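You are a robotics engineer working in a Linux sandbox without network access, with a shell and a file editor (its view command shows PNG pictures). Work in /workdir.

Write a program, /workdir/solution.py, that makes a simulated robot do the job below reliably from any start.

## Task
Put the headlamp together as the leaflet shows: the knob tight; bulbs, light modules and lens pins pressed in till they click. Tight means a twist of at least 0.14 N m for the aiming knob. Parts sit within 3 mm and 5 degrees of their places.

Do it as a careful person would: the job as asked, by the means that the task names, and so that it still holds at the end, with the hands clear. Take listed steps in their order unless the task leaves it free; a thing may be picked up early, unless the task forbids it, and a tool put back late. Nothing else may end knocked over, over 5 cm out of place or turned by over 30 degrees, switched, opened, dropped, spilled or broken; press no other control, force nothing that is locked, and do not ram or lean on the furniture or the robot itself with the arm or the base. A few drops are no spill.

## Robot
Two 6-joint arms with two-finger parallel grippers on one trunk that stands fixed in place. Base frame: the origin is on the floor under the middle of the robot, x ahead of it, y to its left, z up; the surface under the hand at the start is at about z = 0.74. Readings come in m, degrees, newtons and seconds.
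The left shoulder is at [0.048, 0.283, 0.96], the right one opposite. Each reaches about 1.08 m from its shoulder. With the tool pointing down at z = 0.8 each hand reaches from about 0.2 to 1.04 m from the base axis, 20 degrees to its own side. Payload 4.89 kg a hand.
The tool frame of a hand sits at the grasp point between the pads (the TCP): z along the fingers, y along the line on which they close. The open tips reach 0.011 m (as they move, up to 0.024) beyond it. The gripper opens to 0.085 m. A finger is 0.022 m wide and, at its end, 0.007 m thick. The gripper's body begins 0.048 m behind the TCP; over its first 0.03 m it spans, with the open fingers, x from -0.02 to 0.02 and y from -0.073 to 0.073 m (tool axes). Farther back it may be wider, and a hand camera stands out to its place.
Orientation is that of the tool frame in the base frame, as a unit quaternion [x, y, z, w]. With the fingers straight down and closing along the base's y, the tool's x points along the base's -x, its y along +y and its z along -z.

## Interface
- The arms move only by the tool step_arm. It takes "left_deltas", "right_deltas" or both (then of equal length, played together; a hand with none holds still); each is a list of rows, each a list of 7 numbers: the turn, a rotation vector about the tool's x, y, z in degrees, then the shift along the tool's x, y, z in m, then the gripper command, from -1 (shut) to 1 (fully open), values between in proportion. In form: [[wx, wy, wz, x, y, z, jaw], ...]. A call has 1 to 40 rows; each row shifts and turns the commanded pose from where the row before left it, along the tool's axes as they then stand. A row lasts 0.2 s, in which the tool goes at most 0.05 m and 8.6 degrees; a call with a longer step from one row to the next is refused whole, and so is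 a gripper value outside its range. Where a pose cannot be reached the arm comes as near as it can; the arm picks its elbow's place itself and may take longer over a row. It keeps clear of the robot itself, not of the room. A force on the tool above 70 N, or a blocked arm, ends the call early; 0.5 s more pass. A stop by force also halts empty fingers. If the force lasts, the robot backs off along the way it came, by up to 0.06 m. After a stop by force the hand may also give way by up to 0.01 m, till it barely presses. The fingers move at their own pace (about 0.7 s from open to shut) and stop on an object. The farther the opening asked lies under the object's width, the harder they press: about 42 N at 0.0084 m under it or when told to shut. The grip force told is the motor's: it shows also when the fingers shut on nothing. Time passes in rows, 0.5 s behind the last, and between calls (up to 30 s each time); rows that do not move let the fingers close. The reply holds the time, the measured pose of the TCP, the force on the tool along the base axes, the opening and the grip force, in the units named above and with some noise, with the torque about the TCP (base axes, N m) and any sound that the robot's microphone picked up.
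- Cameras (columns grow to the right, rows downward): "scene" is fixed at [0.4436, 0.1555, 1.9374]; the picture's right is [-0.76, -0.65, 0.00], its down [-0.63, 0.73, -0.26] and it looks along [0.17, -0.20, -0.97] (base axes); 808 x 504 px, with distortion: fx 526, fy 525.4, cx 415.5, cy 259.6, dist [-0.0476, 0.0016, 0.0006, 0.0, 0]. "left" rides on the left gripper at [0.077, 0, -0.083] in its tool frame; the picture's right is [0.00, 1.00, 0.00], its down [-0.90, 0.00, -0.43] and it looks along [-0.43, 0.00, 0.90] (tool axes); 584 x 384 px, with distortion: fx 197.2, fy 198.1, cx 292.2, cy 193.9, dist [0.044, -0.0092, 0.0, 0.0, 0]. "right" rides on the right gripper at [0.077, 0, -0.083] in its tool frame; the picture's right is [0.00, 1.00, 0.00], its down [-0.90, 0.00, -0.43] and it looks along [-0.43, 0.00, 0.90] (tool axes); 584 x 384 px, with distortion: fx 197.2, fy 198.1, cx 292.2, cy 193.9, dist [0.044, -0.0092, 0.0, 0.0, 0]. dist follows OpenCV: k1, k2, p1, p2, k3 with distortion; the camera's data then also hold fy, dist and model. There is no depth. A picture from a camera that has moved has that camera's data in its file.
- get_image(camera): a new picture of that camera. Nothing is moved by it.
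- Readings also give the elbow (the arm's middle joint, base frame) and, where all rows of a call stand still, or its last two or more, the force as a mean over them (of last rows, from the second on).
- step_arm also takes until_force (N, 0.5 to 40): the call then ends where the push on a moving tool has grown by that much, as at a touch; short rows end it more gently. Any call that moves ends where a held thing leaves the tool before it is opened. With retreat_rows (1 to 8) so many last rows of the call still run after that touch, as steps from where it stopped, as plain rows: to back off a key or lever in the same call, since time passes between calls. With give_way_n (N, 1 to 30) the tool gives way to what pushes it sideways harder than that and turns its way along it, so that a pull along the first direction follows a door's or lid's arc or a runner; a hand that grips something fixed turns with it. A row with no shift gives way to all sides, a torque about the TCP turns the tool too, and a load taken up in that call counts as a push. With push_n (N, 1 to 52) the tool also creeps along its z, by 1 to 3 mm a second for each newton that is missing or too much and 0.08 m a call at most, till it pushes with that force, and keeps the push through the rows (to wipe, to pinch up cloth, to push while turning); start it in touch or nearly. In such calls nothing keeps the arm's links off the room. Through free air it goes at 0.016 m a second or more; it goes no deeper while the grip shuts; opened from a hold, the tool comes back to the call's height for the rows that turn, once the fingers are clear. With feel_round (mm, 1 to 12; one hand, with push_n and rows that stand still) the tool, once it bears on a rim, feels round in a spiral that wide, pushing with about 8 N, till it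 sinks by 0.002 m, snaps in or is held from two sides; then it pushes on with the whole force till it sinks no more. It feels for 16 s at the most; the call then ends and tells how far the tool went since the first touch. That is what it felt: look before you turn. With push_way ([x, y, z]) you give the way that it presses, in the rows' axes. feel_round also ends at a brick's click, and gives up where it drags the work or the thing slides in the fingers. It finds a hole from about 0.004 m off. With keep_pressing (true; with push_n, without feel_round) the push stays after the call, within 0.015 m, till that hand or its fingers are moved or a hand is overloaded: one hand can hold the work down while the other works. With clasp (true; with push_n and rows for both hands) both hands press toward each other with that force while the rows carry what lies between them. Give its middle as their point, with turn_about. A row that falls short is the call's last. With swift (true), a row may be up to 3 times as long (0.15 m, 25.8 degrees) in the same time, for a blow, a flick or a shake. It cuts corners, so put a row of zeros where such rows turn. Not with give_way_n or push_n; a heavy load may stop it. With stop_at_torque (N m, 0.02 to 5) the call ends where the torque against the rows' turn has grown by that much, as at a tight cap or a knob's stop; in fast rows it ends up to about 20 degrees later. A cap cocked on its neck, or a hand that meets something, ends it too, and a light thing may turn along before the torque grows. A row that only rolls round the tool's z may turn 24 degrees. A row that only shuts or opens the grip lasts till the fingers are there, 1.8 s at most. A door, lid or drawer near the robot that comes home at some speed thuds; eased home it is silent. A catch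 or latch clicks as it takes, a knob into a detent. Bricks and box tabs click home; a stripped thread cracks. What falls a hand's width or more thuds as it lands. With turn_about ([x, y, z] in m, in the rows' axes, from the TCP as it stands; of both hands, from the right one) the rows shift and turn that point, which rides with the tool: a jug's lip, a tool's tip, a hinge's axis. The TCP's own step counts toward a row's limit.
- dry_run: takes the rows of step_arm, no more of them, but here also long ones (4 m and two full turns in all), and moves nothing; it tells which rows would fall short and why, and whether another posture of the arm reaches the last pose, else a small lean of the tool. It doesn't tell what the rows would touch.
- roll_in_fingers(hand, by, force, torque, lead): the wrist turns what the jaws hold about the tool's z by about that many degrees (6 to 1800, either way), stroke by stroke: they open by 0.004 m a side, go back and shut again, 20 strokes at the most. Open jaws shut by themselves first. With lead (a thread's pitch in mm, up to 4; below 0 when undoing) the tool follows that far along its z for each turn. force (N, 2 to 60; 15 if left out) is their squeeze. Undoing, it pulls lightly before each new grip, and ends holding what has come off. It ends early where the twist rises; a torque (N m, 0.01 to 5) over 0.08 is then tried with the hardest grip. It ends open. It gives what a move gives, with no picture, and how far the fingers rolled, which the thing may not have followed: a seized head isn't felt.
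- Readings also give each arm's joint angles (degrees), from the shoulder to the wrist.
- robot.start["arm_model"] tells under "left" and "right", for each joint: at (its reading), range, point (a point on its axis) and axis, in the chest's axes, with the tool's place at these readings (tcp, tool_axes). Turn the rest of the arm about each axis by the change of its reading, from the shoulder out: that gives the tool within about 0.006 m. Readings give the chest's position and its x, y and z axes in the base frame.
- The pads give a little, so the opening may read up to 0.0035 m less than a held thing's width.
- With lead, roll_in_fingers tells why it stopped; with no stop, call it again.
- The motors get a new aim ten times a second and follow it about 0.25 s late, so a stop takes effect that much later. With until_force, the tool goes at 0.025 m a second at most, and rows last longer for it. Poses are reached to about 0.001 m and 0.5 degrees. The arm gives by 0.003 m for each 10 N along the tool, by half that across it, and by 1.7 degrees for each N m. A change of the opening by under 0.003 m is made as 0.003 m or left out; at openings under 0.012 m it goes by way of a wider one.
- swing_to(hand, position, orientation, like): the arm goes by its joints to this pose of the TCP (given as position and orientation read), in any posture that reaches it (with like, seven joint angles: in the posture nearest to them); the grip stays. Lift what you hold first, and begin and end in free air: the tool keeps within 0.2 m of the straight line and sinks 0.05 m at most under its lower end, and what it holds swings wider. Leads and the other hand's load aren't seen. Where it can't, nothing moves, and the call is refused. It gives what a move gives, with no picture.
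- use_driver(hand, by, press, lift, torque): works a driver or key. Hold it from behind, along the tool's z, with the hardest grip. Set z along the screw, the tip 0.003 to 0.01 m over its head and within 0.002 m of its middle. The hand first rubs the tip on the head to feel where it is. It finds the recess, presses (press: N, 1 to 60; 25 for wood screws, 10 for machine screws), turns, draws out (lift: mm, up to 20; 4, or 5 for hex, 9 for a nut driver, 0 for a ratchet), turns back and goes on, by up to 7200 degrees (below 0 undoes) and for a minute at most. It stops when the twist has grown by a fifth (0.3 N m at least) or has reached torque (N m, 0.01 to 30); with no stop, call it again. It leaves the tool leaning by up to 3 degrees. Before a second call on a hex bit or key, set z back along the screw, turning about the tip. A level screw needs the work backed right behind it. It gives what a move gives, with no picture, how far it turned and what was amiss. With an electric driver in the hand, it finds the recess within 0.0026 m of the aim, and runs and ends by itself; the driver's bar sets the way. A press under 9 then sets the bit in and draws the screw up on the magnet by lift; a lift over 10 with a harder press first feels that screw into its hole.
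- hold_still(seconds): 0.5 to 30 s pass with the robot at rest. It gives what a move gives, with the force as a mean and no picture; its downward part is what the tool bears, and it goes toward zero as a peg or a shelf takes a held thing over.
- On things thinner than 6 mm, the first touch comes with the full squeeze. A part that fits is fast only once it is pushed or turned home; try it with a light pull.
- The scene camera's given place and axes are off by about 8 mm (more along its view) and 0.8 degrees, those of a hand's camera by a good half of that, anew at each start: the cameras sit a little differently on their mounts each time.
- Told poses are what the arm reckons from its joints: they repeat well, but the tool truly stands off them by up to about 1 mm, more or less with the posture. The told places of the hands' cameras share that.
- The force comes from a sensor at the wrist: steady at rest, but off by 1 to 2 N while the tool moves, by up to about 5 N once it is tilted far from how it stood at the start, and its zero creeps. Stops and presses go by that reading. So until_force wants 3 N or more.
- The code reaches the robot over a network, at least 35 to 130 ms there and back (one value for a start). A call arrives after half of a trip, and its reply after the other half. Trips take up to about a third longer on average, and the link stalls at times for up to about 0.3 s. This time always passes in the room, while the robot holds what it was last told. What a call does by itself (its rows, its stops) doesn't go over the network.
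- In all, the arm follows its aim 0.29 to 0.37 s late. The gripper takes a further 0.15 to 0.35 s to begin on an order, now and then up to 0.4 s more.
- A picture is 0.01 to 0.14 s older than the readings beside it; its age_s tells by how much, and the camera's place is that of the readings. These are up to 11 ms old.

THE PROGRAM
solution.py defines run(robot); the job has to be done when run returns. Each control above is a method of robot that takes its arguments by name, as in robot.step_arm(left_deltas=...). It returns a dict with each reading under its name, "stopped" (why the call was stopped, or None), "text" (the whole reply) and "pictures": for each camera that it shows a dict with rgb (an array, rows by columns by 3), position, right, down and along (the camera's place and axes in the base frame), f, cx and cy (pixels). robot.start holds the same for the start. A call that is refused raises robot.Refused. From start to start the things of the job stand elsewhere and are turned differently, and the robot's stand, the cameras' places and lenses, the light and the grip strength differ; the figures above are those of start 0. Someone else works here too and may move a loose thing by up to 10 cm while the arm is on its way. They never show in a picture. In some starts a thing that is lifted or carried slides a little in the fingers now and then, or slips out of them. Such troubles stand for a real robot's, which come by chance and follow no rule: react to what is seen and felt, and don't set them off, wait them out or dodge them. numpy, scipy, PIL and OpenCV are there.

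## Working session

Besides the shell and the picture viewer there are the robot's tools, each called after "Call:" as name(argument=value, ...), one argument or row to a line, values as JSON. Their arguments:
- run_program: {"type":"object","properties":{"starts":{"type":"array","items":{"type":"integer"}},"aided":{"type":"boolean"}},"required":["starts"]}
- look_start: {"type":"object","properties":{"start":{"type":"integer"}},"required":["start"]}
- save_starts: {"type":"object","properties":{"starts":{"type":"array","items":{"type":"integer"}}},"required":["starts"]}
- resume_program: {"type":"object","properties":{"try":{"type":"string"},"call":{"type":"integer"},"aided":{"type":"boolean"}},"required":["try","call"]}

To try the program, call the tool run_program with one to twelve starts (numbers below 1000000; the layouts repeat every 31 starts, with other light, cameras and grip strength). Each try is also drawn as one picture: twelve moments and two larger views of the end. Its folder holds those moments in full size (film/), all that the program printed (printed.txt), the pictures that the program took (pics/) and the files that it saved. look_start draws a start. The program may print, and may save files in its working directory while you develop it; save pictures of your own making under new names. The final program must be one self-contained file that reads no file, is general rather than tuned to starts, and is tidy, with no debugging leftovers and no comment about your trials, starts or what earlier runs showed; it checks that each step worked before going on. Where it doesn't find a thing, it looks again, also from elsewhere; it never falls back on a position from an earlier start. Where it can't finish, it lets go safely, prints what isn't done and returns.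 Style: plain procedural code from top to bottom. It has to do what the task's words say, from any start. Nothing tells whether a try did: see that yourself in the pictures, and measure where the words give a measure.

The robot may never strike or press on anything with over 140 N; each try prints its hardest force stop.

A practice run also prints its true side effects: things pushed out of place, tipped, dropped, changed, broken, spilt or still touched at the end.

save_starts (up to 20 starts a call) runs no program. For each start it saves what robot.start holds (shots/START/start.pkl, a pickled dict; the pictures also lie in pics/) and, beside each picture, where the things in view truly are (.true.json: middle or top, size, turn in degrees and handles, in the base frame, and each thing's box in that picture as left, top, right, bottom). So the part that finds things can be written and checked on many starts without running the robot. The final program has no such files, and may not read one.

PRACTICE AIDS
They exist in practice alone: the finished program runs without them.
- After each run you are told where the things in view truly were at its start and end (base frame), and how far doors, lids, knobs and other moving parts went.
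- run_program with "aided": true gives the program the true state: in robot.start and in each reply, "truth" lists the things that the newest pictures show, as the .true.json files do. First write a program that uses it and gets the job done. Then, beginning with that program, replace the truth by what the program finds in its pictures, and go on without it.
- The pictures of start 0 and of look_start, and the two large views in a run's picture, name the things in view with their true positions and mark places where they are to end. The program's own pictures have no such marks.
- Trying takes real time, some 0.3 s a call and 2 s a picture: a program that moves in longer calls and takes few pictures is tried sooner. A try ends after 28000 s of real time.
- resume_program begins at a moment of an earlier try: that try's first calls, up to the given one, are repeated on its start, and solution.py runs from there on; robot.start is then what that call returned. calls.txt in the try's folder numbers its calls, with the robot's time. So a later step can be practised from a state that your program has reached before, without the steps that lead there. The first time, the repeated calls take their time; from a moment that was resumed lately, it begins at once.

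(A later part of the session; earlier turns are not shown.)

```bash
cd /workdir; cat src/40_views.py src/42_fit.py src/43_find.py
```

```text
# ---------------------------------------------------------------- pictures

# How far off may be: the camera's turn and shift on its mount, its zoom, the bench's shift and turn.
ARM_SPREAD = np.array([0.6, 0.6, 0.6, 4, 4, 8, 0.004, 30, 30, 0.3, 3])


def camera_pose(picture):
    axes = np.array([picture["right"], picture["down"], picture["along"]], float).T
    return pose(np.array(picture["position"]) * 1000, Rotation.from_matrix(axes).as_matrix())


def make_view(picture, hand):
    """An undistorted picture with the pixels marked that the hand itself leaves free."""
    K = np.array([[picture["f"], 0, picture["cx"]], [0, picture["fy"], picture["cy"]], [0, 0, 1]], float)
    height, width = picture["rgb"].shape[:2]
    u, v = cv2.initUndistortRectifyMap(K, np.array(picture["dist"], float), None, K, (width, height), cv2.CV_32FC1)
    rgb = cv2.remap(picture["rgb"].astype(np.float32) / 255, u, v, cv2.INTER_CUBIC, borderMode=cv2.BORDER_REPLICATE)
    view = {"hand": hand, "K": K, "rgb": np.clip(rgb, 0.004, 1), "told": camera_pose(picture)}
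    free = ((u > 1) & (u < width - 2) & (v > 1) & (v < height - 2)).astype(np.uint8)
    if hand:
        view["tool"] = pose(told_tool(hand)[:3, 3], (view["told"] @ inverse(CAMERA_MOUNT))[:3, :3])
        y, z = opening(hand) / 2, tip(opening(hand))
        blocks = [grid([-12, 12], [y - 0.5, y + 8], [z - 38, z + 1]), grid([-9, 9], [y, y + 14], [z - 38, z - 5]),
                  grid([-15, 15], [y - 1, y + 34], [z - 56, z - 37]), grid([-9, 9], [y + 20, 69], [-95, z - 48]),
                  np.r_[grid([-21, 21], [y - 1, y + 15], [z - 44]), grid([-21, 21], [5, 22], [-85])],
                  grid([-17, 17], [0, 30], [-100, -47])]
        mount = CAMERA_MOUNT @ S[hand]["mount"]
        for block in blocks:
            for side in (-1, 1):
                corners = pixels(K, carry(inverse(mount), block * [1, side, 1]))
                cv2.fillConvexPoly(free, cv2.convexHull(np.round(corners).astype(np.int32)), 0)
        free = cv2.erode(free, np.ones((5, 5), np.uint8))
    view["free"] = free
    view["smooth"] = cv2.GaussianBlur(view["rgb"], (0, 0), 0.7)
    return view


def eye_of(view):
    """The camera's pose in the bench frame, by the present calibration."""
    if not view["hand"]:
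        return inverse(S["bench"]) @ view["told"]
    arm = S[view["hand"]]
    return inverse(arm["bench"]) @ view["tool"] @ CAMERA_MOUNT @ arm["mount"]


def pixels(K, points):
    return points[..., :2] / np.maximum(points[..., 2:], 1) * [K[0, 0], K[1, 1]] + K[:2, 2]


def project(view, points):
    zoom = S[view["hand"]]["zoom"] if view["hand"] else 1
    return pixels(view["K"], carry(inverse(eye_of(view)), points) * [zoom, zoom, 1])


def sample(image, uv, outside=0):
    flat = uv.reshape(-1, 2).astype(np.float32)
    flat = np.r_[flat, np.zeros((200 - len(flat) % 200, 2), np.float32)].reshape(-1, 200, 2)
    values = cv2.remap(image, flat, None, cv2.INTER_LINEAR, borderValue=(outside,) * 4)
    return values.reshape(-1, *image.shape[2:])[:uv[..., 0].size].reshape(uv.shape[:-1] + image.shape[2:])


def find_bench(views):
    """Sets the bench frame roughly, by the two wooden boards and the dark housing. Tells how well they matched."""
    S["bench"] = pose([0, 0, 740])
    for hand in SIDE:
        S[hand]["bench"] = S["bench"]
    xs, ys = np.arange(0, 1400, 5), np.arange(-1200, 1200, 5)
    cells = grid(xs, ys, [18])
    sums, weights = np.zeros((len(cells), 2)), np.full(len(cells), 0.3)
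    for view in views:
        rgb = view["smooth"] / np.median(view["smooth"][view["free"] > 0], axis=0)
        red, green, blue = rgb.transpose(2, 0, 1)
        wood = np.clip((red - blue) / (red + blue) / 0.2, 0, 1) * (abs(2 * green - red - blue) < 0.4 * (red - blue))
        light = rgb.mean(2) / np.percentile(rgb.mean(2)[view["free"] > 0], 75)
        uv = project(view, cells)
        seen = sample(view["free"], uv)
        sums += seen[:, None] * sample(np.dstack([wood, np.clip((0.65 - light) / 0.2, 0, 1)]).astype(np.float32), uv)
        weights += seen
    maps = (sums / weights[:, None]).reshape(len(xs), len(ys), 2).astype(np.float32)
    offsets = np.arange(-450, 451, 5)
    best = (-1, None)
    for yaw in np.arange(-90, 90, 1.5):
        points = grid(offsets, offsets, [15]) @ turn("z", yaw)
        score = 0
        for shape, channel in (([LEFT_BOARD[0]], 0), ([RIGHT_BOARD[0]], 0), ([HOUSING[1]], 1)):
            d = depth(shape, points).reshape(len(offsets), -1)
            inside, around = d < 0, (d > 3) & (d < 30)
            kernel = (inside / inside.sum() - around / around.sum()).astype(np.float32)
            score = score + cv2.filter2D(maps[..., channel], -1, kernel, borderType=cv2.BORDER_CONSTANT) / 3
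        i, j = np.unravel_index(score.argmax(), score.shape)
        if score[i, j] > best[0]:
            best = (score[i, j], pose([xs[i], ys[j], 740], turn("z", yaw)))
    S["bench"] = S["left"]["bench"] = S["right"]["bench"] = best[1]
    return best[0]


def match_edges(view, shape, T, span, step):
    """For points on the shape's outline: the points, normals in the picture, places of the nearest edges, and weights."""
    eye = eye_of(view)
    points, ways = outline(shape, carry(inverse(T), eye[:3, 3]), step)
    world = carry(T, points)
    uv = project(view, world)
    along = unit(project(view, carry(T, points + ways)) - uv)
    normal = along[:, ::-1] * [1, -1]
    s = np.arange(-span - 2, span + 2.01, 0.5)
    lines = uv[:, None] + s[:, None] * normal[:, None]
    profile = sum(sample(view["smooth"], lines + k * along[:, None]) for k in (-0.8, 0, 0.8)) / 3
    slope = np.linalg.norm(profile[:, 2:] - profile[:, :-2], axis=2)
    contrast = slope / np.sqrt(np.linalg.norm(profile[:, 1:-1], axis=2) + 1e-4)
    peak = (slope[:, 1:-1] >= slope[:, :-2]) & (slope[:, 1:-1] > slope[:, 2:])
    merit = np.sqrt(contrast[:, 1:-1]) * peak * np.exp(-0.5 * (s[2:-2] / (0.6 * span + 0.5)) ** 2)
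    rows, i = np.arange(len(uv)), merit.argmax(1) + 1
    before, at, after = slope[rows, i - 1], slope[rows, i], slope[rows, i + 1]
    offset = np.clip(s[i + 1] + 0.25 * (before - after) / np.minimum(before - 2 * at + after, -1e-9), -span, span)
    weight = np.clip((contrast[rows, i] - 0.012) / 0.03, 0, 1) * (merit.max(1) > 0)
    weight *= sample(view["free"], uv) * (carry(inverse(eye), world)[:, 2] > 30)
    keep = weight > 0
    return points[keep], normal[keep], ((uv * normal).sum(1) + offset)[keep], weight[keep]


def robust_step(residuals, weight, spread, start, scale):
    """One robust Gauss-Newton step; the unknowns stand at start and are expected within spread of zero."""
    n = len(spread)
    r = residuals(np.zeros(n))
    J = np.array([(residuals(d) - r) / 0.02 for d in np.diag(spread) * 0.02]).T
    x = np.zeros(n)
    for _ in range(8):
        w = weight / (1 + ((r + J @ x) / scale) ** 2)
        x = -np.linalg.solve(J.T @ (J * w[:, None]) + np.eye(n), J.T @ (w * r) + start / spread)
    return x * spread, r + J @ x


def fit_arm(hand, views, errors, spans, step):
    """Fits the camera's mount and the bench's place in this arm's reckoning to the fixtures; with the misfit in pixels."""
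    arm = S[hand]

    def apply(x):
        arm["errors"], arm["mount"], arm["zoom"] = x, pose(x[3:6], twist(x[:3])), 1 + x[6]
        arm["bench"] = S["bench"] @ pose(x[7:10], turn("z", x[10]))

    def residuals(dx):
        apply(errors + dx)
        return np.concatenate([(project(view, m[0]) * m[1]).sum(1) - m[2] for view, m in matches])

    for span in spans:
        apply(errors)
        matches = [(view, match_edges(view, shape, pose(), span, step)) for view in views for shape in FIXTURES]
        dx, misfit = robust_step(residuals, np.concatenate([m[3] for _, m in matches]), ARM_SPREAD, errors, span / 5)
        errors = errors + dx
    apply(errors)
    return np.minimum(abs(misfit), 1).mean(), errors


def calibrate(hand, tries):
    """Fits an arm to all its views, from several first guesses."""
    views = [view for view in S["views"] if view["hand"] == hand]
    random = np.random.default_rng(0)
    best = (np.inf, S[hand]["errors"])
    guesses = [best[1], np.r_[np.zeros(7), S[OTHER[hand]]["errors"][7:]]]
    for attempt in range(tries):
        scatter = random.normal(size=11) * [0.2, 0.2, 0.2, 2, 2, 5, 0, 3, 3, 0, 0.7]
        guess = guesses[attempt] if attempt < 2 else scatter + best[1] * (attempt % 2)
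        best = min(best, fit_arm(hand, views, guess, (8, 6, 4, 3, 2), 10), key=lambda fit: fit[0])
    return fit_arm(hand, views, best[1], (3, 2, 1.5), 4)[0]


# ---------------------------------------------------------------- finding the parts

# Ranges of warmth, greenness and brightness, with the table as white.
COLOURS = {"dark": ((-0.2, 0.12), (-0.07, 0.07), (0.01, 0.62)), "white": ((-0.1, 0.1), (-0.05, 0.05), (1.12, 4)),
           "glass": ((-0.18, 0.05), (-0.05, 0.05), (0.75, 2)), "metal": ((-0.25, 0.2), (-0.06, 0.06), (0.2, 4)),
           "clear": ((-0.2, 0.3), (-0.05, 0.05), (0.55, 2)), "amber": ((0.9, 3), (-0.15, 0.1), (0.2, 2)),
           "blue": ((-0.5, -0.2), (-0.06, 0.06), (0.65, 2)), "green": ((-1, 0), (0.22, 2), (0.1, 1.3)),
           "red": ((0.6, 3), (-2, -0.33), (0.1, 1.2)), "gold": ((0.2, 1.6), (0.03, 0.5), (0.3, 2)),
           "paper": ((-0.1, 0.2), (-0.05, 0.05), (1.05, 4))}


def add_features(view):
    """Adds each pixel's tint, relative to the table, and the direction of its edge as a doubled angle."""
    table = grid(np.arange(-260, 400, 15), np.arange(-590, 590, 15), [0])
    table = table[(height_at(table, 14) == 0) & in_sight(view, table)]
    shown = sample(view["smooth"], project(view, table)) if len(table) > 30 else view["smooth"][view["free"] > 0]
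    rgb = view["smooth"] / np.median(shown, axis=0).astype(np.float32)
    light = rgb.mean(2)
    view["tint"] = np.dstack([(rgb[..., 0] - rgb[..., 2]) / light, 1.5 * (rgb[..., 1] / light - 1), np.log(light)])
    gx, gy = (cv2.Sobel(np.sqrt(rgb), -1, *way, scale=1 / 8) for way in ((1, 0), (0, 1)))
    energy = (gx * gx + gy * gy).sum(2)
    floor = 0.016 ** 2 + 4 * np.median(energy[view["free"] > 0])
    view["edges"] = np.dstack([(gx * gx - gy * gy).sum(2), 2 * (gx * gy).sum(2)]) * (view["free"] / (energy + floor))[..., None]


def likeness(tint, colour):
    low, high = np.array(COLOURS[colour]).T
    low[2], high[2] = np.log([low[2], high[2]])
    return np.exp(-((np.maximum(np.maximum(low - tint, tint - high), 0) / [0.09, 0.07, 0.15]) ** 2).sum(-1))


def in_sight(view, points, margin=0):
    """Which points the camera sees past its own hand and past what is in the height map."""
    eye = eye_of(view)
    seen = (sample(view["free"], project(view, points)) > 0) & (carry(inverse(eye), points)[..., 2] > 30)
    ray = eye[:3, 3] - points
    ray = ray / np.maximum(ray[..., 2:], 0.3 * np.linalg.norm(ray, axis=-1, keepdims=True))
    for rise in (2, 6, 11, 17, 24, 32, 42, 53, 65):
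        above = points + rise * ray
        seen &= above[..., 2] > height_at(above, margin)
    return seen


def fit_part(kind, T, views, spread, spans, frame=None):
    """Fits a part's pose to the edges in the views. It is expected within spread (turns and shifts in the frame) of T."""
    shape, step = PARTS[kind], 6 if kind in PLATES else 2.5
    frame = pose(T[:3, 3]) if frame is None else frame
    x, in_frame = np.zeros(6), inverse(frame) @ T

    def moved(x):
        return frame @ pose(x[3:], twist(x[:3])) @ in_frame

    def residuals(dx):
        return np.concatenate([(project(view, carry(moved(x + dx), m[0])) * m[1]).sum(1) - m[2] for view, m in matches])

    for span in spans:
        matches = [(view, match_edges(view, shape, moved(x), span, step)) for view in views]
        weight = np.concatenate([m[3] * in_sight(view, carry(moved(x), m[0])) for view, m in matches])
        if weight.sum() > 3:
            x = x + robust_step(residuals, weight, np.array(spread, float), x, max(span / 4, 0.4))[0]
    return moved(x)


CLEAR, LIKELY = 0.4, 0.27  # agreements with which a part counts as seen


def agreement(kind, T, views, shifts=np.zeros((1, 3))):
    """How well edges and colours in the views agree with the part at that pose, for each shift: from about 0 to 1."""
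    edges, count, shares = np.zeros(len(shifts)), 0, {colour: [] for colour in S["spots"][kind]}
    for view in views:
        eye = carry(inverse(T), eye_of(view)[:3, 3])
        points, ways = outline(PARTS[kind], eye, 8 if kind in PLATES else 3)
        world = carry(T, points)
        seen = in_sight(view, world + shifts[len(shifts) // 2])
        u, v = unit(project(view, carry(T, points + ways)) - project(view, world))[seen].T
        edges += (sample(view["edges"], project(view, world[seen] + shifts[:, None])) * np.c_[v * v - u * u, -2 * u * v]).sum((1, 2))
        count += max(seen.sum(), 0.4 * len(seen))
        for colour, (spots, normals) in S["spots"][kind].items():
            world = carry(T, spots[(normals @ T[2, :3] > 0.4) & (normals @ unit(eye) > 0.4)])
            world = world[in_sight(view, world + shifts[len(shifts) // 2])]
            shares[colour].append(likeness(sample(view["tint"], project(view, world + shifts[:, None])), colour))
    shares = [np.concatenate(share, 1).mean(1) for share in shares.values() if sum(s.shape[1] for s in share) > 3]
    return edges / max(count, 1) * (np.prod(np.add(shares, 0.03), 0) ** (0.6 / len(shares)) if shares else 0)


def sharpness(view, points):
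    """How much a view tells about the places; most from near and from above."""
    ray = eye_of(view)[:3, 3] - points
    distance = np.linalg.norm(ray, axis=-1)
    return (250 / distance) ** 4 * (ray[..., 2] / distance) ** 2


def best_views(views, point, radius):
    around = point + radius * grid([-1, 0, 1], [-1, 0, 1], [0]) + 6 * UP
    worth = [(sharpness(view, point) * in_sight(view, around).mean() ** 4, i) for i, view in enumerate(views)]
    return [views[i] for value, i in sorted(worth, reverse=True)[:3] if value > 0.02 * max(worth)[0]]


def top_view(views, cells, height):
    """Tint and edge strength at that height over the known things, blended from the views; and which cells were seen."""
    points = cells + (np.maximum(height_at(cells, 2), 0) + height)[:, None] * UP
    sums, weights = np.zeros((len(cells), 4)), np.full(len(cells), 1e-9)
    for view in views:
        i = np.flatnonzero(sharpness(view, points) > 0.01)
        weight = sharpness(view, points[i]) * in_sight(view, points[i], 2)
        layers = np.dstack([view["tint"], np.linalg.norm(view["edges"], axis=2)])
        sums[i] += weight[:, None] * sample(layers, project(view, points[i]))
        weights[i] += weight
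    return sums / weights[:, None], weights > 0.01


def clues(kind, views, window):
    """Places in the window where a part of this kind may lie, the likeliest first, each with the headings to try."""
    xs, ys = np.arange(window[0], window[1], 2), np.arange(window[2], window[3], 2)
    cells = grid(xs, ys, [0])
    layers, seen = top_view(views, cells, 8)
    colour = {"mask": "dark", "clear lens": "dark", "projector lens": "blue", "light module": "green",
              "lens pin": "red", "amber cover": "amber", "amber bulb": "amber"}.get(kind)
    ground, taken = height_at(cells), read_map(S["taken"], cells)
    if colour:
        cue = likeness(layers[:, :3], colour) * (ground < (20 if kind in PLATES else 110)) * (taken < 2)
    else:
        level = -cv2.dilate(-ground.reshape(len(xs), -1), disc(2)).ravel() > height_at(cells, 5) - 3
        cue = np.maximum(layers[:, 3] * likeness(layers[:, :3], "metal"), likeness(layers[:, :3], "glass") * (ground > 0))
        cue *= level * (ground < 40) * (taken == 0)
    cue = (cue * seen * (cells[:, 0] > TABLE[0] + 3) * (abs(cells[:, 1]) < TABLE[3] - 12)).reshape(len(xs), -1).astype(np.float32)
    radius = 26 if kind in PLATES + COVERS + ("bowl",) else 12
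    if kind in PLATES:
        yaws, offsets, scores = np.arange(0, 180, 4), np.arange(-150, 151, 2), []
        dark = [body for body in PARTS[kind] if body[-1] == "dark"]
        for yaw in yaws:
            d = depth(dark, grid(offsets, offsets, [dark[0][3] + 2.5]) @ turn("z", yaw)).reshape(len(offsets), -1)
            kernel = (d < 0) / (d < 0).sum() - 0.5 * (abs(d - 10) < 4) / (abs(d - 10) < 4).sum()
            scores.append(cv2.filter2D(cue, -1, kernel.astype(np.float32), borderType=cv2.BORDER_CONSTANT))
        scores = np.array(scores)
    else:
        scores = cv2.GaussianBlur(cue, (0, 0), radius / 4, borderType=cv2.BORDER_CONSTANT)[None]
    found = []
    while scores.max() > 0.1 and len(found) < (4 if kind in PLATES else 12):
        k, i, j = np.unravel_index(scores.argmax(), scores.shape)
        found.append((np.array([xs[i], ys[j], 0.0]), yaws[k] + np.array([0, 180]) if kind in PLATES else np.arange(0, 360, 20)))
        scores[:, np.hypot(xs[:, None] - xs[i], ys - ys[j]) < (1.0 if kind == "bowl" else 1.3) * radius] = 0
    return found


def resting(kind, T):
    """The poses lowered or raised till the part lies on what is under it."""
    hull = S["hulls"][kind] @ np.swapaxes(T[..., :3, :3], -1, -2)
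    under = np.maximum(height_at(T[..., None, :3, 3] + hull * 0.8), 0)
    return shifted(T, ((under - hull[..., 2]).max(-1) - T[..., 2, 3])[..., None] * UP)


def refine(kind, T, views):
    """The part's pose fitted from a rough one, lying flat where that agrees about as well; with its agreement."""
    spread, spans = ([6, 6, 6, 8, 8, 8], (8, 6, 4, 3, 2)) if kind in PLATES else ([8, 8, 12, 4, 4, 3], (3, 2, 1.5))
    T = fit_part(kind, T, views, spread, spans)
    score = agreement(kind, T, views)[0]
    ups = [R[2] for R in RESTS[kind][:1 if kind in PLATES else None]]
    if kind in ROUND:
        ups = [np.r_[unit(T[2, :2]) * np.hypot(*up[:2]), up[2]] for up in ups]
    lean = min((np.cross(T[:3, :3] @ up * side, UP) for up in ups for side in (1, -1) if T[2, :3] @ up * side > 0.98
                and (side > 0 or kind == "light module")), key=np.linalg.norm, default=None)
    if lean is not None:
        flat = resting(kind, pose(T[:3, 3], twist(np.degrees(lean)) @ T[:3, :3]))
        if abs(flat[2, 3] - T[2, 3]) < 3.5:
            flat = fit_part(kind, flat, views, [0.2, 0.2, 5, 2, 2, 0.1], (2, 1.5))
            flat_score = agreement(kind, flat, views)[0]
            if flat_score > score - 0.035:
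                return flat_score, flat
    return score, T


def match(kind, place, yaws, views):
    """The pose near the place that agrees best with the views, with its agreement."""
    radius = 100 if kind in PLATES else 25 if kind in COVERS + ("bowl",) else 12
    views = best_views(views, place + (max(height_at(place, 5), 0) + 8) * UP, radius)
    if not views:
        return 0, None
    guesses = [(agreement(kind, pose(p), views)[0], pose(p)) for p in HOLDERS.get(kind, ()) if np.hypot(*(p - place)[:2]) < 20]
    offsets = np.arange(-15, 16, 2.5) if kind == "bowl" else np.arange(-10, 11, 2.5)
    places = place + grid(offsets, offsets, [0])
    for R in RESTS[kind]:
        for yaw in yaws[:1] if abs(R[2, 2]) > 0.999 and kind in ROUND else yaws:
            T = resting(kind, pose(places, turn("z", yaw) @ R))
            scores = agreement(kind, T[0], views, T[:, :3, 3] - T[0, :3, 3])
            guesses.append((scores.max(), T[scores.argmax()]))
    guesses.sort(key=lambda guess: -guess[0])
    return max((refine(kind, T, views) for score, T in guesses[:4] if score > 0.12), key=lambda fit: fit[0], default=(0, None))


def find_leaflet(views):
    """The pose of the leaflet, which leans back behind the housing, with its agreement."""
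    shifts = grid(np.arange(-60, 61, 4), np.arange(-260, 261, 8), [0])
    guesses = []
    for yaw in np.arange(-18, 19, 2):
        T = pose([270, -40, 136], turn("z", yaw) @ turn("y", -60.5))
        scores = agreement("leaflet", T, views, shifts)
        guesses.append((scores.max(), shifted(T, shifts[scores.argmax()])))
    T = fit_part("leaflet", max(guesses, key=lambda guess: guess[0])[1], views, [0.5, 1, 3, 6, 6, 2], (6, 4, 3, 2))
    return agreement("leaflet", T, views)[0], T


def overlaps(kind, T):
    """Whether a part at that pose would run into a part that is known."""
    core = carry(T, S["hulls"][kind] * 0.8)
    return any((depth(PARTS[thing["kind"]], carry(inverse(thing["pose"]), core)) < -1).mean() > 0.04
               for thing in S["things"] if thing["pose"] is not None and not thing["hand"])


def search(views, window):
    """Looks in the views for the parts whose place is not known: first for clear matches, then for likely ones."""
    for least in (CLEAR, LIKELY):
        for kind in PARTS:
            missing = [thing for thing in S["things"] if thing["kind"] == kind and thing["pose"] is None and not thing["hand"]]
            if kind == "leaflet" or not missing:
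                continue
            map_room()
            fits = []
            for place, yaws in clues(kind, views, window):
                sure = [T[:2, 3] for score, T in fits if score > CLEAR + 0.08]
                if len(sure) < len(missing) and all(np.linalg.norm(p - place[:2]) > 22 for p in sure):
                    fits.append(match(kind, place, yaws, views))
            for score, T in sorted(fits, key=lambda fit: -fit[0]):
                doubted = score > least and any(k == kind and np.linalg.norm(p - T[:3, 3]) < 12 for k, p in S["mistakes"])
                if missing and score > least + 0.25 * doubted and not overlaps(kind, T):
                    nearest = min(range(len(missing)), key=lambda i: np.linalg.norm(missing[i]["last"] - T[:3, 3]))
                    missing.pop(nearest).update(pose=T, last=T[:3, 3], score=score, views=[])
```

```bash
cd /workdir; cat src/45_look.py src/50_plan.py src/60_skills.py src/90_main.py
```

```text
# ---------------------------------------------------------------- looking

def take_view(hand):
    view = make_view(S["robot"].get_image(camera=hand)["pictures"][hand], hand)
    add_features(view)
    return view


def viewpoint(hand, target, distance, yaws, earlier):
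    """The tool pose from which to see the target: near one of the yaws, unhidden, and away from the earlier views."""
    options = grid(np.arange(-180, 180, 15), (0, -20, 20, -35), (0, -25, 25), (0, 40, 90))
    R = turn("z", options[:, 0]) @ TOOL_DOWN @ turn("y", options[:, 1]) @ turn("x", options[:, 2])
    aim = carry(CAMERA_MOUNT, unit(np.array([0, -0.33, 1])) * (distance + options[:, 3:]))
    T = pose(target - (R @ aim[..., None])[..., 0], R)
    sight = unit((T @ CAMERA_MOUNT)[:, :3, 3] - target)
    cost = abs((options[:, :1] - yaws + 180) % 360 - 180).min(1) / 70 + abs(options[:, 1:]) @ [1 / 25, 1 / 15, 1 / 40]
    for view in earlier:
        apart = np.degrees(np.arccos(np.clip(sight @ unit(eye_of(view)[:3, 3] - target), -1, 1)))
        cost += 6 * np.clip(1 - apart / 40, 0, 1)
    rays = (target + grid([-10, 10], [-10, 10], [0]))[:, None] + sight[:, None, None] * np.arange(10, 90, 8)[:, None]
    cost += 8 * (rays[..., 2] < read_map(S["fixed heights"][0], rays)).any(2).mean(1)
    cost += SIDE[hand] * -carry(S["bench"], target)[1] / 300 + 0.7 * S[hand]["parked"]
    cost[(arm_room(hand, T) < 10) | (lift_needed(T, FULLY_OPEN, np.zeros((0, 3)), 16) > 0)] = np.inf
    return cost.min(), hand, T[cost.argmin()]


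def look(hands, target, distance, yaws=None, earlier=()):
    """Takes a view of the target with the handier of the hands. Gives a list of that view, empty where none can be had."""
    map_room()
    options = []
    for hand in hands:
        x = tool(hand)[:3, 0]
        options.append(viewpoint(hand, np.array(target, float), distance, yaws or [np.degrees(np.arctan2(-x[1], -x[0]))], earlier))
    cost, hand, T = min(options, key=lambda option: option[0])
    if cost == np.inf:
        return []
    travel(hand, T, FULLY_OPEN)
    return [take_view(hand)]


def survey(shift, distance):
    """Views of the whole table, taken from right to left."""
    targets = ([((-170, y + shift, 0), [0]) for y in range(-400, 401, 200)]
               + [((70, y + shift, 0), [90, -90]) for y in range(-425, 426, 170)])
    return [view for target, yaws in sorted(targets, key=lambda t: t[0][1]) for view in look(SIDE, target, distance, yaws)]


def in_view(thing, views):
    """The share of the thing's upper side that the best of the views should show."""
    points = carry(thing["pose"], S["hulls"][thing["kind"]])
    points = points[points[:, 2] >= np.median(points[:, 2]) - 0.5]
    return max((in_sight(view, points).mean() for view in views if sharpness(view, thing["last"]) > 0.4), default=0)


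def review(views, wanted):
    """Brings what is known of the loose things around the wanted one up to date."""
    centre = wanted["last"]
    for thing in S["things"]:
        if thing["pose"] is None or thing["done"] or thing["hand"] or np.linalg.norm(thing["last"] - centre) > 210:
            continue
        kind, T = thing["kind"], thing["pose"]
        map_room([thing])
        if thing is wanted:
            yaws = np.degrees(np.arctan2(T[1, 0], T[0, 0])) + (np.array([0, 180]) if kind in PLATES else np.arange(0, 360, 20))
            score, fitted = max(refine(kind, T, views), match(kind, centre * [1, 1, 0], yaws, views), key=lambda fit: fit[0])
            if score > LIKELY:
                thing.update(pose=fitted, last=fitted[:3, 3], score=score, views=views)
            else:
                thing["pose"] = None
                S["mistakes"].append((kind, centre))
        elif in_view(thing, views) > 0.7 and refine(kind, T, best_views(views, thing["last"], 12) or views)[0] < 0.15:
            thing["pose"] = None
    if any(thing["pose"] is None and np.linalg.norm(thing["last"] - centre) < 210 for thing in S["things"] if not thing["hand"]):
        search(views, (max(centre[0] - 170, -290), centre[0] + 170, centre[1] - 170, centre[1] + 170))


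def look_closely(thing):
    """Looks at the thing, or at where it was, from two sides."""
    distance = 230 if thing["kind"] in PLATES or thing["pose"] is None else 165
    target = thing["last"] if thing["pose"] is not None else thing["last"] * [1, 1, 0] + (max(height_at(thing["last"]), 0) + 10) * UP
    views = look(SIDE, target, distance)
    views += look([view["hand"] for view in views] or SIDE, target, distance, earlier=views)
    review(views, thing)


def find(kind):
    """A loose part of this kind, freshly seen. Where none is known it looks where one was last, then all over the table."""
    parts = [thing for thing in S["things"] if thing["kind"] == kind and not thing["done"]]
    rounds = [(0, 250), (70, 200), (-70, 220)]
    looked = []
    for _ in range(12):
        known = [thing for thing in parts if thing["pose"] is not None]
        lost = [thing for thing in parts if abs(thing["last"]).max() < 700 and not any(thing is other for other in looked)]
        if known:
            thing = min(known, key=lambda t: (t["failures"], not t["views"], t["pose"][2, 2] < 0.9, -t["score"]))
            if not thing["views"] or not thing["fresh"]:
                look_closely(thing)
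            if thing["pose"] is not None and thing["views"]:
                return thing
        elif lost:
            looked.append(lost[0])
            look_closely(lost[0])
        elif rounds:
            search(survey(*rounds.pop(0)), WHOLE_TABLE)
    raise Trouble(f"no {kind} is to be found")


def get_to_know_bench():
    """Finds the bench, calibrates both hand cameras on it, and finds the leaflet and the parts."""
    first = [make_view(picture, name if name in SIDE else None) for name, picture in S["robot"].start["pictures"].items()]
    find_bench(first)
    map_fixtures(leaflet_known=False)
    views = survey(0, 250)
    if find_bench(views) < 0.25:
        raise Trouble("the housing and the boards are not to be found")
    for hand in SIDE if S["left"]["parked"] is False else list(SIDE)[::-1]:
        for yaw in (90, -90):
            views += look([hand], (0, 0, 40), 170, [yaw])
    S["views"] = first + views
    misfit = {hand: calibrate(hand, tries) for hand, tries in (("right", 8), ("left", 8), ("right", 2))}
    S["bench"] = S["bench"] @ pose()
    map_fixtures(leaflet_known=True)
    map_room()
    for view in views:
        add_features(view)
    score, T = find_leaflet(views)
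    if score > 0.15:
        S["things"].append(new_thing("leaflet") | {"pose": T, "done": True})
    else:
        map_fixtures(leaflet_known=False)
    search(views, WHOLE_TABLE)
    return misfit


# ---------------------------------------------------------------- planning

REGRASP = 2.5  # what putting a part down and taking it again costs, beside the costs of tight or awkward poses


def grasp_family(kind, width, centre, spin):
    """Grasps across a part at that height on its axis: from all sides in one plane, at many depths and offsets."""
    lean, offset, deep = grid(np.arange(-165, 181, 15), np.arange(-10, 11, 2.5), (1, 2.5, 4, 5.5, 7, 9, 12)).T
    R = turn("z", spin) @ turn("y", lean) @ TOOL_DOWN
    G = pose(centre * UP - (R @ np.c_[offset, 0 * offset, tip(width) - deep][..., None])[..., 0], R)
    points = S["skins"][kind][::3]
    across = abs(points @ turn("z", spin)[:, 1]) - width / 2
    points, across = points[across > -0.5][:1500], across[across > -0.5][:1500]
    x, _, z = np.moveaxis(carry(inverse(G), points), -1, 0)
    inset = np.minimum(11 - abs(x), tip(width) - z)
    wider = across > 0.5
    touching = ~wider & (abs(points[:, 2] - centre) < 14)
    hold = np.clip(inset[:, touching] / 4, 0, 1).mean(1) * (inset[:, wider] < -0.7).all(1)
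    keep = hold > 0.13 * hold.max()
    straight = (lean == 0) & ((offset == 0) | (kind != "knob"))
    cost = 4 * (1 - np.sqrt(hold / hold.max())) + (offset / 10) ** 2 * 0.3
    return {"width": width, "poses": G[keep], "cost": cost[keep], "lean": lean[keep], "straight": straight[keep]}


def plate_family(kind, width, places, spins):
    """Grasps from above with the finger tips about level with the plate's underside."""
    rows = [(x, y, spin, below) for x, y in places for spin in spins for below in (-0.8, 0.8, 2.5)]
    x, y, spin, below = np.array(rows).T
    G = pose(np.c_[x, y, PARTS[kind][0][3] - below + tip(width)], turn("z", spin) @ TOOL_DOWN)
    return {"width": width, "poses": G, "cost": 0.3 * (2.5 - below) + abs(y) / 60 * (kind == "mask"), "lean": 0 * x, "straight": x == x}


def model_grasps():
    across = {"knob": [(26, 3, 0)], "white bulb": [(13.4, 8, 0)], "amber bulb": [(13.4, 8, 0)], "lens pin": [(16, 10.5, 0)],
              "light module": [(26, 14, 0), (14, 14, 90)], "bowl": [(58, 13.5, 0)], "amber cover": [(58, 3, 0)],
              "projector lens": [(58, -3.5, 0)]}
    S["grasps"] = {kind: [grasp_family(kind, *row) for row in rows] for kind, rows in across.items()}
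    S["grasps"]["mask"] = [plate_family("mask", 46.5, [(-35.5, 0)], (90, -90))]
    S["grasps"]["clear lens"] = [plate_family("clear lens", 24, [(x * 80 / 76, y) for x, y in EARS], (0, 180))]


def look_alikes(kind, T):
    """The poses in which the part fills the same room."""
    if kind in ROUND:
        return T @ pose(R=turn("z", np.degrees(np.arctan2(T[2, 1], T[2, 0] + 1e-6)) + np.arange(0, 360, 10)))
    return T @ pose(R=turn("z", [0] if kind == "mask" else [0, 180]))


def pose_costs(hand, T, width):
    """How tight or awkward it is to have the hand at each pose and to work the fingers there; infinite where it cannot be."""
    cost = np.full(len(T), np.inf)
    i = np.flatnonzero((T[:, 2, 2] < -0.42) & (abs(T[:, 2, 1]) < 0.36))
    (shut, _), (wide, body) = hand_points(width), hand_points(width + 7)
    i = i[headroom(T[i], shut[np.isclose(shut[:, 2], tip(width))], 0) > 0.6]
    i = i[(arm_room(hand, T[i]) > 0) & (arm_room(hand, shifted(T[i], 70 * UP)) > 0)]
    i = i[headroom(T[i], body, 5) > 3]
    joints = joints_for(hand, T[i])[0]
    strain = np.clip(1 - np.minimum(joints - JOINT_LIMITS[0], JOINT_LIMITS[1] - joints) / 20, 0, 1).sum(1)
    crossing = np.maximum(-SIDE[hand] * (S["bench"] @ T[i])[:, 1, 3], 0) / 500
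    base = strain + crossing + (1 + T[i, 2, 2]) + 5 * T[i, 2, 1] ** 2
    for margin, price in zip(MARGINS, (5, 2, 0.9, 0.4, 0.1, 0)):
        gap = headroom(T[i], wide, margin)
        i, base, gap = i[gap > 0.9], base[gap > 0.9], gap[gap > 0.9]
        cost[i] = np.minimum(cost[i], base + price + 0.6 * np.clip(2.2 - gap, 0, None))
    return cost


def holding_costs(hand, kind, T, grasps, width):
    """For each grasp, the least cost of holding the part with it at that pose, and the tool's pose then."""
    tools = look_alikes(kind, T)[:, None] @ grasps
    cost = pose_costs(hand, tools.reshape(-1, 4, 4), width).reshape(tools.shape[:2])
    return cost.min(0), tools[cost.argmin(0), np.arange(len(grasps))]


def best_pick(kind, T, targets, failed=()):
    """The cheapest way to take the part from that pose to one of the targets: cost, hand, tool pose, grasp and width."""
    best = (np.inf, None, None, None, None)
    for hand in SIDE:
        for family in S["grasps"][kind]:
            i = np.flatnonzero(family["straight"] | any(not target["final"] for target in targets))
            cost, tools = holding_costs(hand, kind, T, family["poses"][i], family["width"])
            cost += family["cost"][i] + 0.15 * S[hand]["parked"]
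            for tried in failed:
                cost += 2.5 * (angle_of(tools[:, :3, :3] @ tried[:3, :3].T) < 12)
            lean = family["lean"][i]
            rank = ((lean == lean[:, None]) & (cost < cost[:, None])).sum(1)
            keep = np.isfinite(cost) & ((rank < 10) | (lean == 0))
            i, cost, tools = i[keep], cost[keep], tools[keep]
            for target in targets:
                usable = np.flatnonzero((family["straight"][i] | (not target["final"])) & (cost + target["onward"] < best[0]))
                if len(usable):
                    grasps = family["poses"][i[usable]]
                    total = cost[usable] + holding_costs(hand, kind, target["pose"], grasps, family["width"])[0] + target["onward"]
                    if total.min() < best[0]:
                        best = (total.min(), hand, tools[usable[total.argmin()]], grasps[total.argmin()], family["width"])
    return best


def free_spots(kind, rests, yaws, count):
    """Poses for putting the part down on open, level ground that is in good reach."""
    x, y = np.mgrid[:MAP_SIZE[0]:5, :MAP_SIZE[1]:5] + MAP_CORNER[:, None, None]
    heights = S["heights"][MARGINS.index(3), ::5, ::5]
    board = (heights == LEFT_BOARD[0][4]) & ((x < -75) | (kind in PLATES))
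    table = (heights == 0) & (x > TABLE[0] + 10) & (x < 150) & (abs(y) < TABLE[3] - 10)
    poses = []
    for yaw in yaws if kind in PLATES else [0]:
        size = np.roll((29, 53), yaw % 180 // 90) if kind in PLATES else (19, 19)
        room = np.maximum(*(cv2.erode(ground.astype(np.uint8), np.ones(size, np.uint8)) for ground in (board, table)))
        open_ground = cv2.blur((board | table).astype(np.float32), (37, 37))
        points = np.c_[x[room > 0], y[room > 0], heights[room > 0]].astype(float)
        above = pose(points + 50 * UP, TOOL_DOWN)
        arms = sum((arm_room(hand, above) > 0) & (joints_for(hand, above)[0][:, 2] > 45) for hand in SIDE)
        worth = np.where(arms > 0, 0.4 * arms + 2 * open_ground[room > 0] - np.hypot(*points[:, :2].T) / 600, -np.inf)
        for _ in range(count):
            if len(worth) and worth.max() > -np.inf:
                p = points[worth.argmax()]
                worth[np.linalg.norm(points - p, axis=1) < 130] = -np.inf
                poses += [resting(kind, pose(p, turn("z", a) @ R)) for R in rests for a in ([yaw] if kind in PLATES else yaws)]
    return poses


def target(T, onward, final=False):
    return {"pose": T, "onward": onward, "final": final}


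def upright_poses(kind):
    if kind not in CLICKING:
        return free_spots(kind, RESTS[kind][:1], (0, 90, 180, 270) if kind in PLATES else [0], 2)
    return [pose(p) for p in HOLDERS[kind] if height_at(np.array(p), 14) == read_map(S["fixed heights"][0], np.array(p))]


def lying_poses(kind):
    sides = {"bowl": RESTS["bowl"][1:2], "knob": RESTS["knob"][1:2]}.get(kind, RESTS[kind][:kind in CLICKING])
    return free_spots(kind, sides, range(0, 360, 45), 2)


def plan(thing, goal, leave_out=()):
    """How to take the thing and where it may go next: to its goal, upright to a holder or the table, or on its side.

    Without a goal it is only put out of the way.
    """
    kind, T = thing["kind"], thing["pose"]
    map_room([thing, *leave_out])
    if goal is None:
        targets = [target(P, 0) for P in (lying_poses(kind) if kind in CLICKING else upright_poses(kind))]
        return best_pick(kind, T, targets, thing["failed"]), targets
    targets = [target(shifted(goal, 7 * UP * (kind == "knob")), 0, final=True)]
    best = best_pick(kind, T, targets, thing["failed"])
    for stage, poses in enumerate((upright_poses, lying_poses), 1):
        if best[0] > 1.5 + 3 * stage:
            ahead = [min(targets[stage - 1:], key=lambda t: t["onward"], default=targets[0])]
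            further = [target(P, best_pick(kind, P, ahead)[0] + REGRASP) for P in poses(kind) if np.linalg.norm(P - T) > 15]
            targets += [t for t in further if t["onward"] < np.inf]
            best = best_pick(kind, T, targets, thing["failed"])
    return best, targets


def lying_on(thing):
    """A loose thing that lies over this one, or None."""
    points = carry(thing["pose"], S["hulls"][thing["kind"]] * 0.85)
    for other in S["things"]:
        if other is not thing and other["pose"] is not None and not other["done"] and other["last"][2] > thing["last"][2] + 3:
            above = carry(inverse(other["pose"]), points[:, None] + np.arange(2, 40, 3)[:, None] * UP)
            if (depth(PARTS[other["kind"]], above) < 0).any():
                return other
    return None


def next_move(thing, goal, levels=3):
    """The thing to move next, with its pick and targets: this one, or one that is in its way."""
    blocker = lying_on(thing)
    if blocker is None:
        best, targets = plan(thing, goal)
        if best[0] < 16:
            return thing, best, targets
        others = [other for other in S["things"] if other is not thing and other["pose"] is not None and not other["done"]]
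        for other in sorted(others, key=lambda t: depth(PARTS[t["kind"]], carry(inverse(t["pose"]), thing["last"])))[:4]:
            if plan(thing, goal, [other])[0][0] < min(best[0] - 5, 30):
                blocker = other
                break
        if blocker is None and best[0] < np.inf:
            return thing, best, targets
    if blocker is None or not levels:
        raise Trouble(f"the {thing['kind']} cannot be taken where it lies")
    if not blocker["fresh"]:
        look_closely(blocker)
    if blocker["pose"] is None:
        raise Trouble(f"the {blocker['kind']} is not where it was")
    return next_move(blocker, None, levels - 1)


# ---------------------------------------------------------------- taking and putting

# How far above its seat a part stands once it has found its hole, before it is pressed or screwed home.
ENTERED = {"white bulb": 4, "amber bulb": 4, "light module": 8, "lens pin": 12, "knob": 1.8}


def new_thing(kind):
    return {"kind": kind, "pose": None, "last": np.full(3, 1e4), "score": 0, "views": [], "fresh": False,
            "hand": None, "done": False, "failures": 0, "failed": []}


def pick(thing, hand, T, grasp, width):
    kind = thing["kind"]
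    map_room([thing])
    spare = max(margin for margin in MARGINS[:6] if margin == 0 or headroom(T, hand_points(width + 7)[0], margin) > 0.5)
    travel(hand, shifted(T, 42 * UP), min(width + 7 + spare, FULLY_OPEN))
    thing["fresh"] = False
    view = take_view(hand)
    map_room([thing])
    if in_view(thing, [view]) > 0.4:
        fitted = fit_part(kind, thing["pose"], [view] + thing["views"], [0.3, 0.3, 3, 2, 2, 0.3], (3, 2, 1.5))
        if agreement(kind, fitted, [view])[0] < 0.17:
            raise Trouble(f"the {kind} is not where it was")
        T = fitted @ inverse(thing["pose"]) @ T
        thing["pose"] = fitted
    settle(hand, shifted(T, 42 * UP))
    thing["failed"].append(T)
    touched, high = descend(hand, T, 0)
    if high > 2.2:
        raise Trouble(f"the fingers met something {high:.0f} mm over the {kind}")
    if touched:
        T = shifted(T, (high + 0.8) * UP)
        grasp = grasp @ inverse(shifted(T, -(high + 0.8) * UP)) @ T
        move(hand, T)
    settle(hand, T)
    set_jaw(hand, max(width - 9, 0))
    if not -3.5 < opening(hand) - width < 2.5:
        missed = opening(hand)
        set_jaw(hand, max(width, missed) + 7)
        raise Trouble(f"the fingers shut to {missed:.0f} mm, not on the {kind}")
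    thing.update(hand=hand, grasp=grasp, width=opening(hand), failed=[], views=[], origin=T @ inverse(grasp))
    rise(hand, 12)


def check_grasp(thing):
    """Looks how the thing sits in the fingers, where it may have slid or turned."""
    hand, kind = thing["hand"], thing["kind"]
    views = [take_view(hand)]
    pads = tool(hand) @ pose((tip(thing["width"]) - 5) * UP)
    expected = tool(hand) @ inverse(thing["grasp"])
    T = fit_part(kind, expected, views, [0.5, 2, 0.5, 0.7, 0.15, 0.5], (2, 1.5), pads)
    shifts = grid(np.arange(-8, 9, 1.0), [0], np.arange(-8, 9, 1.0)) @ pads[:3, :3].T
    guesses = []
    for angle in (0, -4, 4, -8, 8, -14, 14, -21, 21, -30, 30):
        P = pads @ pose(R=turn("y", angle)) @ inverse(pads) @ expected
        scores = agreement(kind, P, views, shifts) - np.linalg.norm(shifts, axis=1) / 200 - abs(angle) / 600
        guesses.append((scores.max(), shifted(P, shifts[scores.argmax()])))
    slid = fit_part(kind, max(guesses, key=lambda guess: guess[0])[1], views, [1, 4, 0.5, 1.5, 0.15, 1], (2, 1.5), pads)
    if agreement(kind, slid, views)[0] > max(agreement(kind, T, views)[0] + 0.06, 0.2):
        T = slid
    thing["grasp"] = inverse(T) @ tool(hand)


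def best_place(thing, targets, near=None):
    """The best of the targets for the grasp as it is, and the tool's pose there; if given, the one nearest to a pose."""
    hand, kind, grasp = thing["hand"], thing["kind"], thing["grasp"]
    map_room()
    options = []
    for aim in targets:
        if not aim["final"] or grasp[2, 2] < -0.95:
            tools = look_alikes(kind, aim["pose"]) @ grasp
            cost = pose_costs(hand, tools, thing["width"]) + aim["onward"]
            if aim["final"]:
                lifted = [pose_costs(hand, shifted(tools, by * UP), thing["width"]) + by for by in (1.2, 2.4)]
                cost = np.minimum(cost, np.minimum(*lifted))
            cost += angle_of(tools[:, :3, :3] @ tool(hand)[:3, :3].T) / 400
            if near is not None:
                cost += 0.8 * (np.linalg.norm(tools - near, axis=(1, 2)) > 10) + angle_of(tools[:, :3, :3] @ near[:3, :3].T) / 100
            options.append((cost.min(), aim, tools[cost.argmin()]))
    cost, aim, T = min(options, key=lambda option: option[0], default=(np.inf, None, None))
    if cost == np.inf:
        raise Trouble(f"the {kind} cannot be put anywhere as it is held")
    return aim, T


def let_go(thing):
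    hand = thing["hand"]
    T = tool(hand) @ inverse(thing["grasp"])
    thing.update(hand=None, pose=T, last=T[:3, 3], fresh=False)
    set_jaw(hand, thing["width"] + 7)


def clicked():
    return any(word in S["reply"]["text"].partition("heard")[2] for word in ("snap", "click"))


def press_home(hand):
    """Presses harder and harder till the part clicks. Tells whether it did."""
    for force in (16, 28, 40, 50):
        push_down(hand, force, 8)
        if clicked():
            return True
    return False


def screw_tight(thing):
    """Turns the knob down its stud, with the opened fingers just over the housing's rim. Tells whether it came tight."""
    hand, turns = thing["hand"], 0
    let_go(thing)
    T = pose([*STUD, 67.3 + tip(38)], turn("z", np.degrees(np.arctan2(-tool(hand)[1, 0], -tool(hand)[0, 0]))) @ TOOL_DOWN)
    for _ in range(10):
        settle(hand, T)
        reply = act("roll_in_fingers", hand=hand, by=360, force=15, torque=0.2, lead=0.3)
        S[hand]["jaw"] = opening(hand)
        turns += reply["fingers rolled"] / 360
        if "torque asked" in (reply["stopped"] or ""):
            return turns > 1
    return False


def put(thing, targets):
    """Puts the held thing at the best of the targets. Tells whether that was its goal."""
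    hand, kind = thing["hand"], thing["kind"]
    aim, T = best_place(thing, targets)
    for _ in range(3):
        travel(hand, shifted(T, max(lift_needed(T, thing["width"], load_points(hand), 0), 20) * UP))
        check_grasp(thing)
        before, (aim, T) = T, best_place(thing, targets, T)
        if np.linalg.norm(T[:3, 3] - before[:3, 3]) < 20 and angle_of(T[:3, :3] @ before[:3, :3].T) < 25:
            break
    above = shifted(T, (tool(hand)[2, 3] - T[2, 3]) * UP)
    move(hand, above)
    settle(hand, above)
    entered = ENTERED.get(kind, 2.6) if aim["final"] else 3
    touched, high = descend(hand, T, 3)
    if entered < high < 24 and (aim["final"] or kind in CLICKING and aim["pose"][2, 2] > 0.99):
        push_down(hand, 6, 2, feel_round=3)
        high = tool(hand)[2, 3] - T[2, 3]
    if high > entered or not touched:
        aim["onward"] += 1.5
        rise(hand, max(25 - high, 5))
        raise Trouble(f"the {kind} stopped {high:.1f} mm over its place")
    if not aim["final"]:
        let_go(thing)
        thing.update(pose=aim["pose"], last=aim["pose"][:3, 3])
        done = False
    elif kind == "knob":
        done = screw_tight(thing)
    else:
        done = kind not in CLICKING or clicked() or press_home(hand)
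        let_go(thing)
    rise(hand, 45)
    return done


def inspect(thing, goal):
    """Looks whether the thing sits at its goal."""
    kind = thing["kind"]
    distance = 230 if kind in PLATES else 165
    views = look(SIDE, goal[:3, 3], distance)
    views += look([view["hand"] for view in views], goal[:3, 3], distance, earlier=views)
    map_room([thing])
    score, T = refine(kind, goal, views)
    off, lean = np.linalg.norm(T[:3, 3] - goal[:3, 3]), np.degrees(np.arccos(min(T[2, 2], 1)))
    thing["done"] = agreement(kind, goal, views)[0] > max(0.15, score - 0.06) or (score > 0.15 and off < 2.5 and lean < 5)
    thing.update(pose=goal if thing["done"] else T, last=T[:3, 3])


def do_step(kind, goal):
    """Brings a part of that kind to its goal, whatever regrasps and second tries that takes. Tells whether it got there."""
    targets = []
    for _ in range(14):
        thing = held("left") or held("right")
        try:
            if thing is None:
                thing, best, targets = next_move(find(kind), goal)
                pick(thing, *best[1:])
                targets.append(target(thing["origin"], 25))
            if put(thing, targets):
                inspect(thing, goal)
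                if thing["done"]:
                    return True
        except Trouble as trouble:
            print(f"{kind}: {trouble}")
            if thing:
                thing["failures"] += 1
    return False


def finish():
    """Sets down whatever is still held and takes both hands away."""
    for hand in SIDE:
        try:
            thing = held(hand)
            if thing:
                map_room()
                spots = lying_poses(thing["kind"]) + upright_poses(thing["kind"]) + [thing["origin"]]
                put(thing, [target(T, 0) for T in spots])
            if not S[hand]["parked"]:
                park(hand)
        except Trouble as trouble:
            print(f"could not clear the {hand} hand: {trouble}")


def run(robot):
    S.update(robot=robot, reply=robot.start, things=[new_thing(kind) for kind, _ in STEPS], mistakes=[])
    for hand in SIDE:
        S[hand] = {"mount": pose(), "zoom": 1, "errors": np.zeros(11), "jaw": FULLY_OPEN, "parked": False, "parking": False}
    model_parts()
    model_grasps()
    steps = list(STEPS)
    try:
        get_to_know_bench()
        while steps and do_step(steps[0][0], pose(steps[0][1])):
            steps.pop(0)
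    except Trouble as trouble:
        print(trouble)
    finish()
    print("not done: " + ", ".join(kind for kind, _ in steps) if steps else "the headlamp is put together")
```

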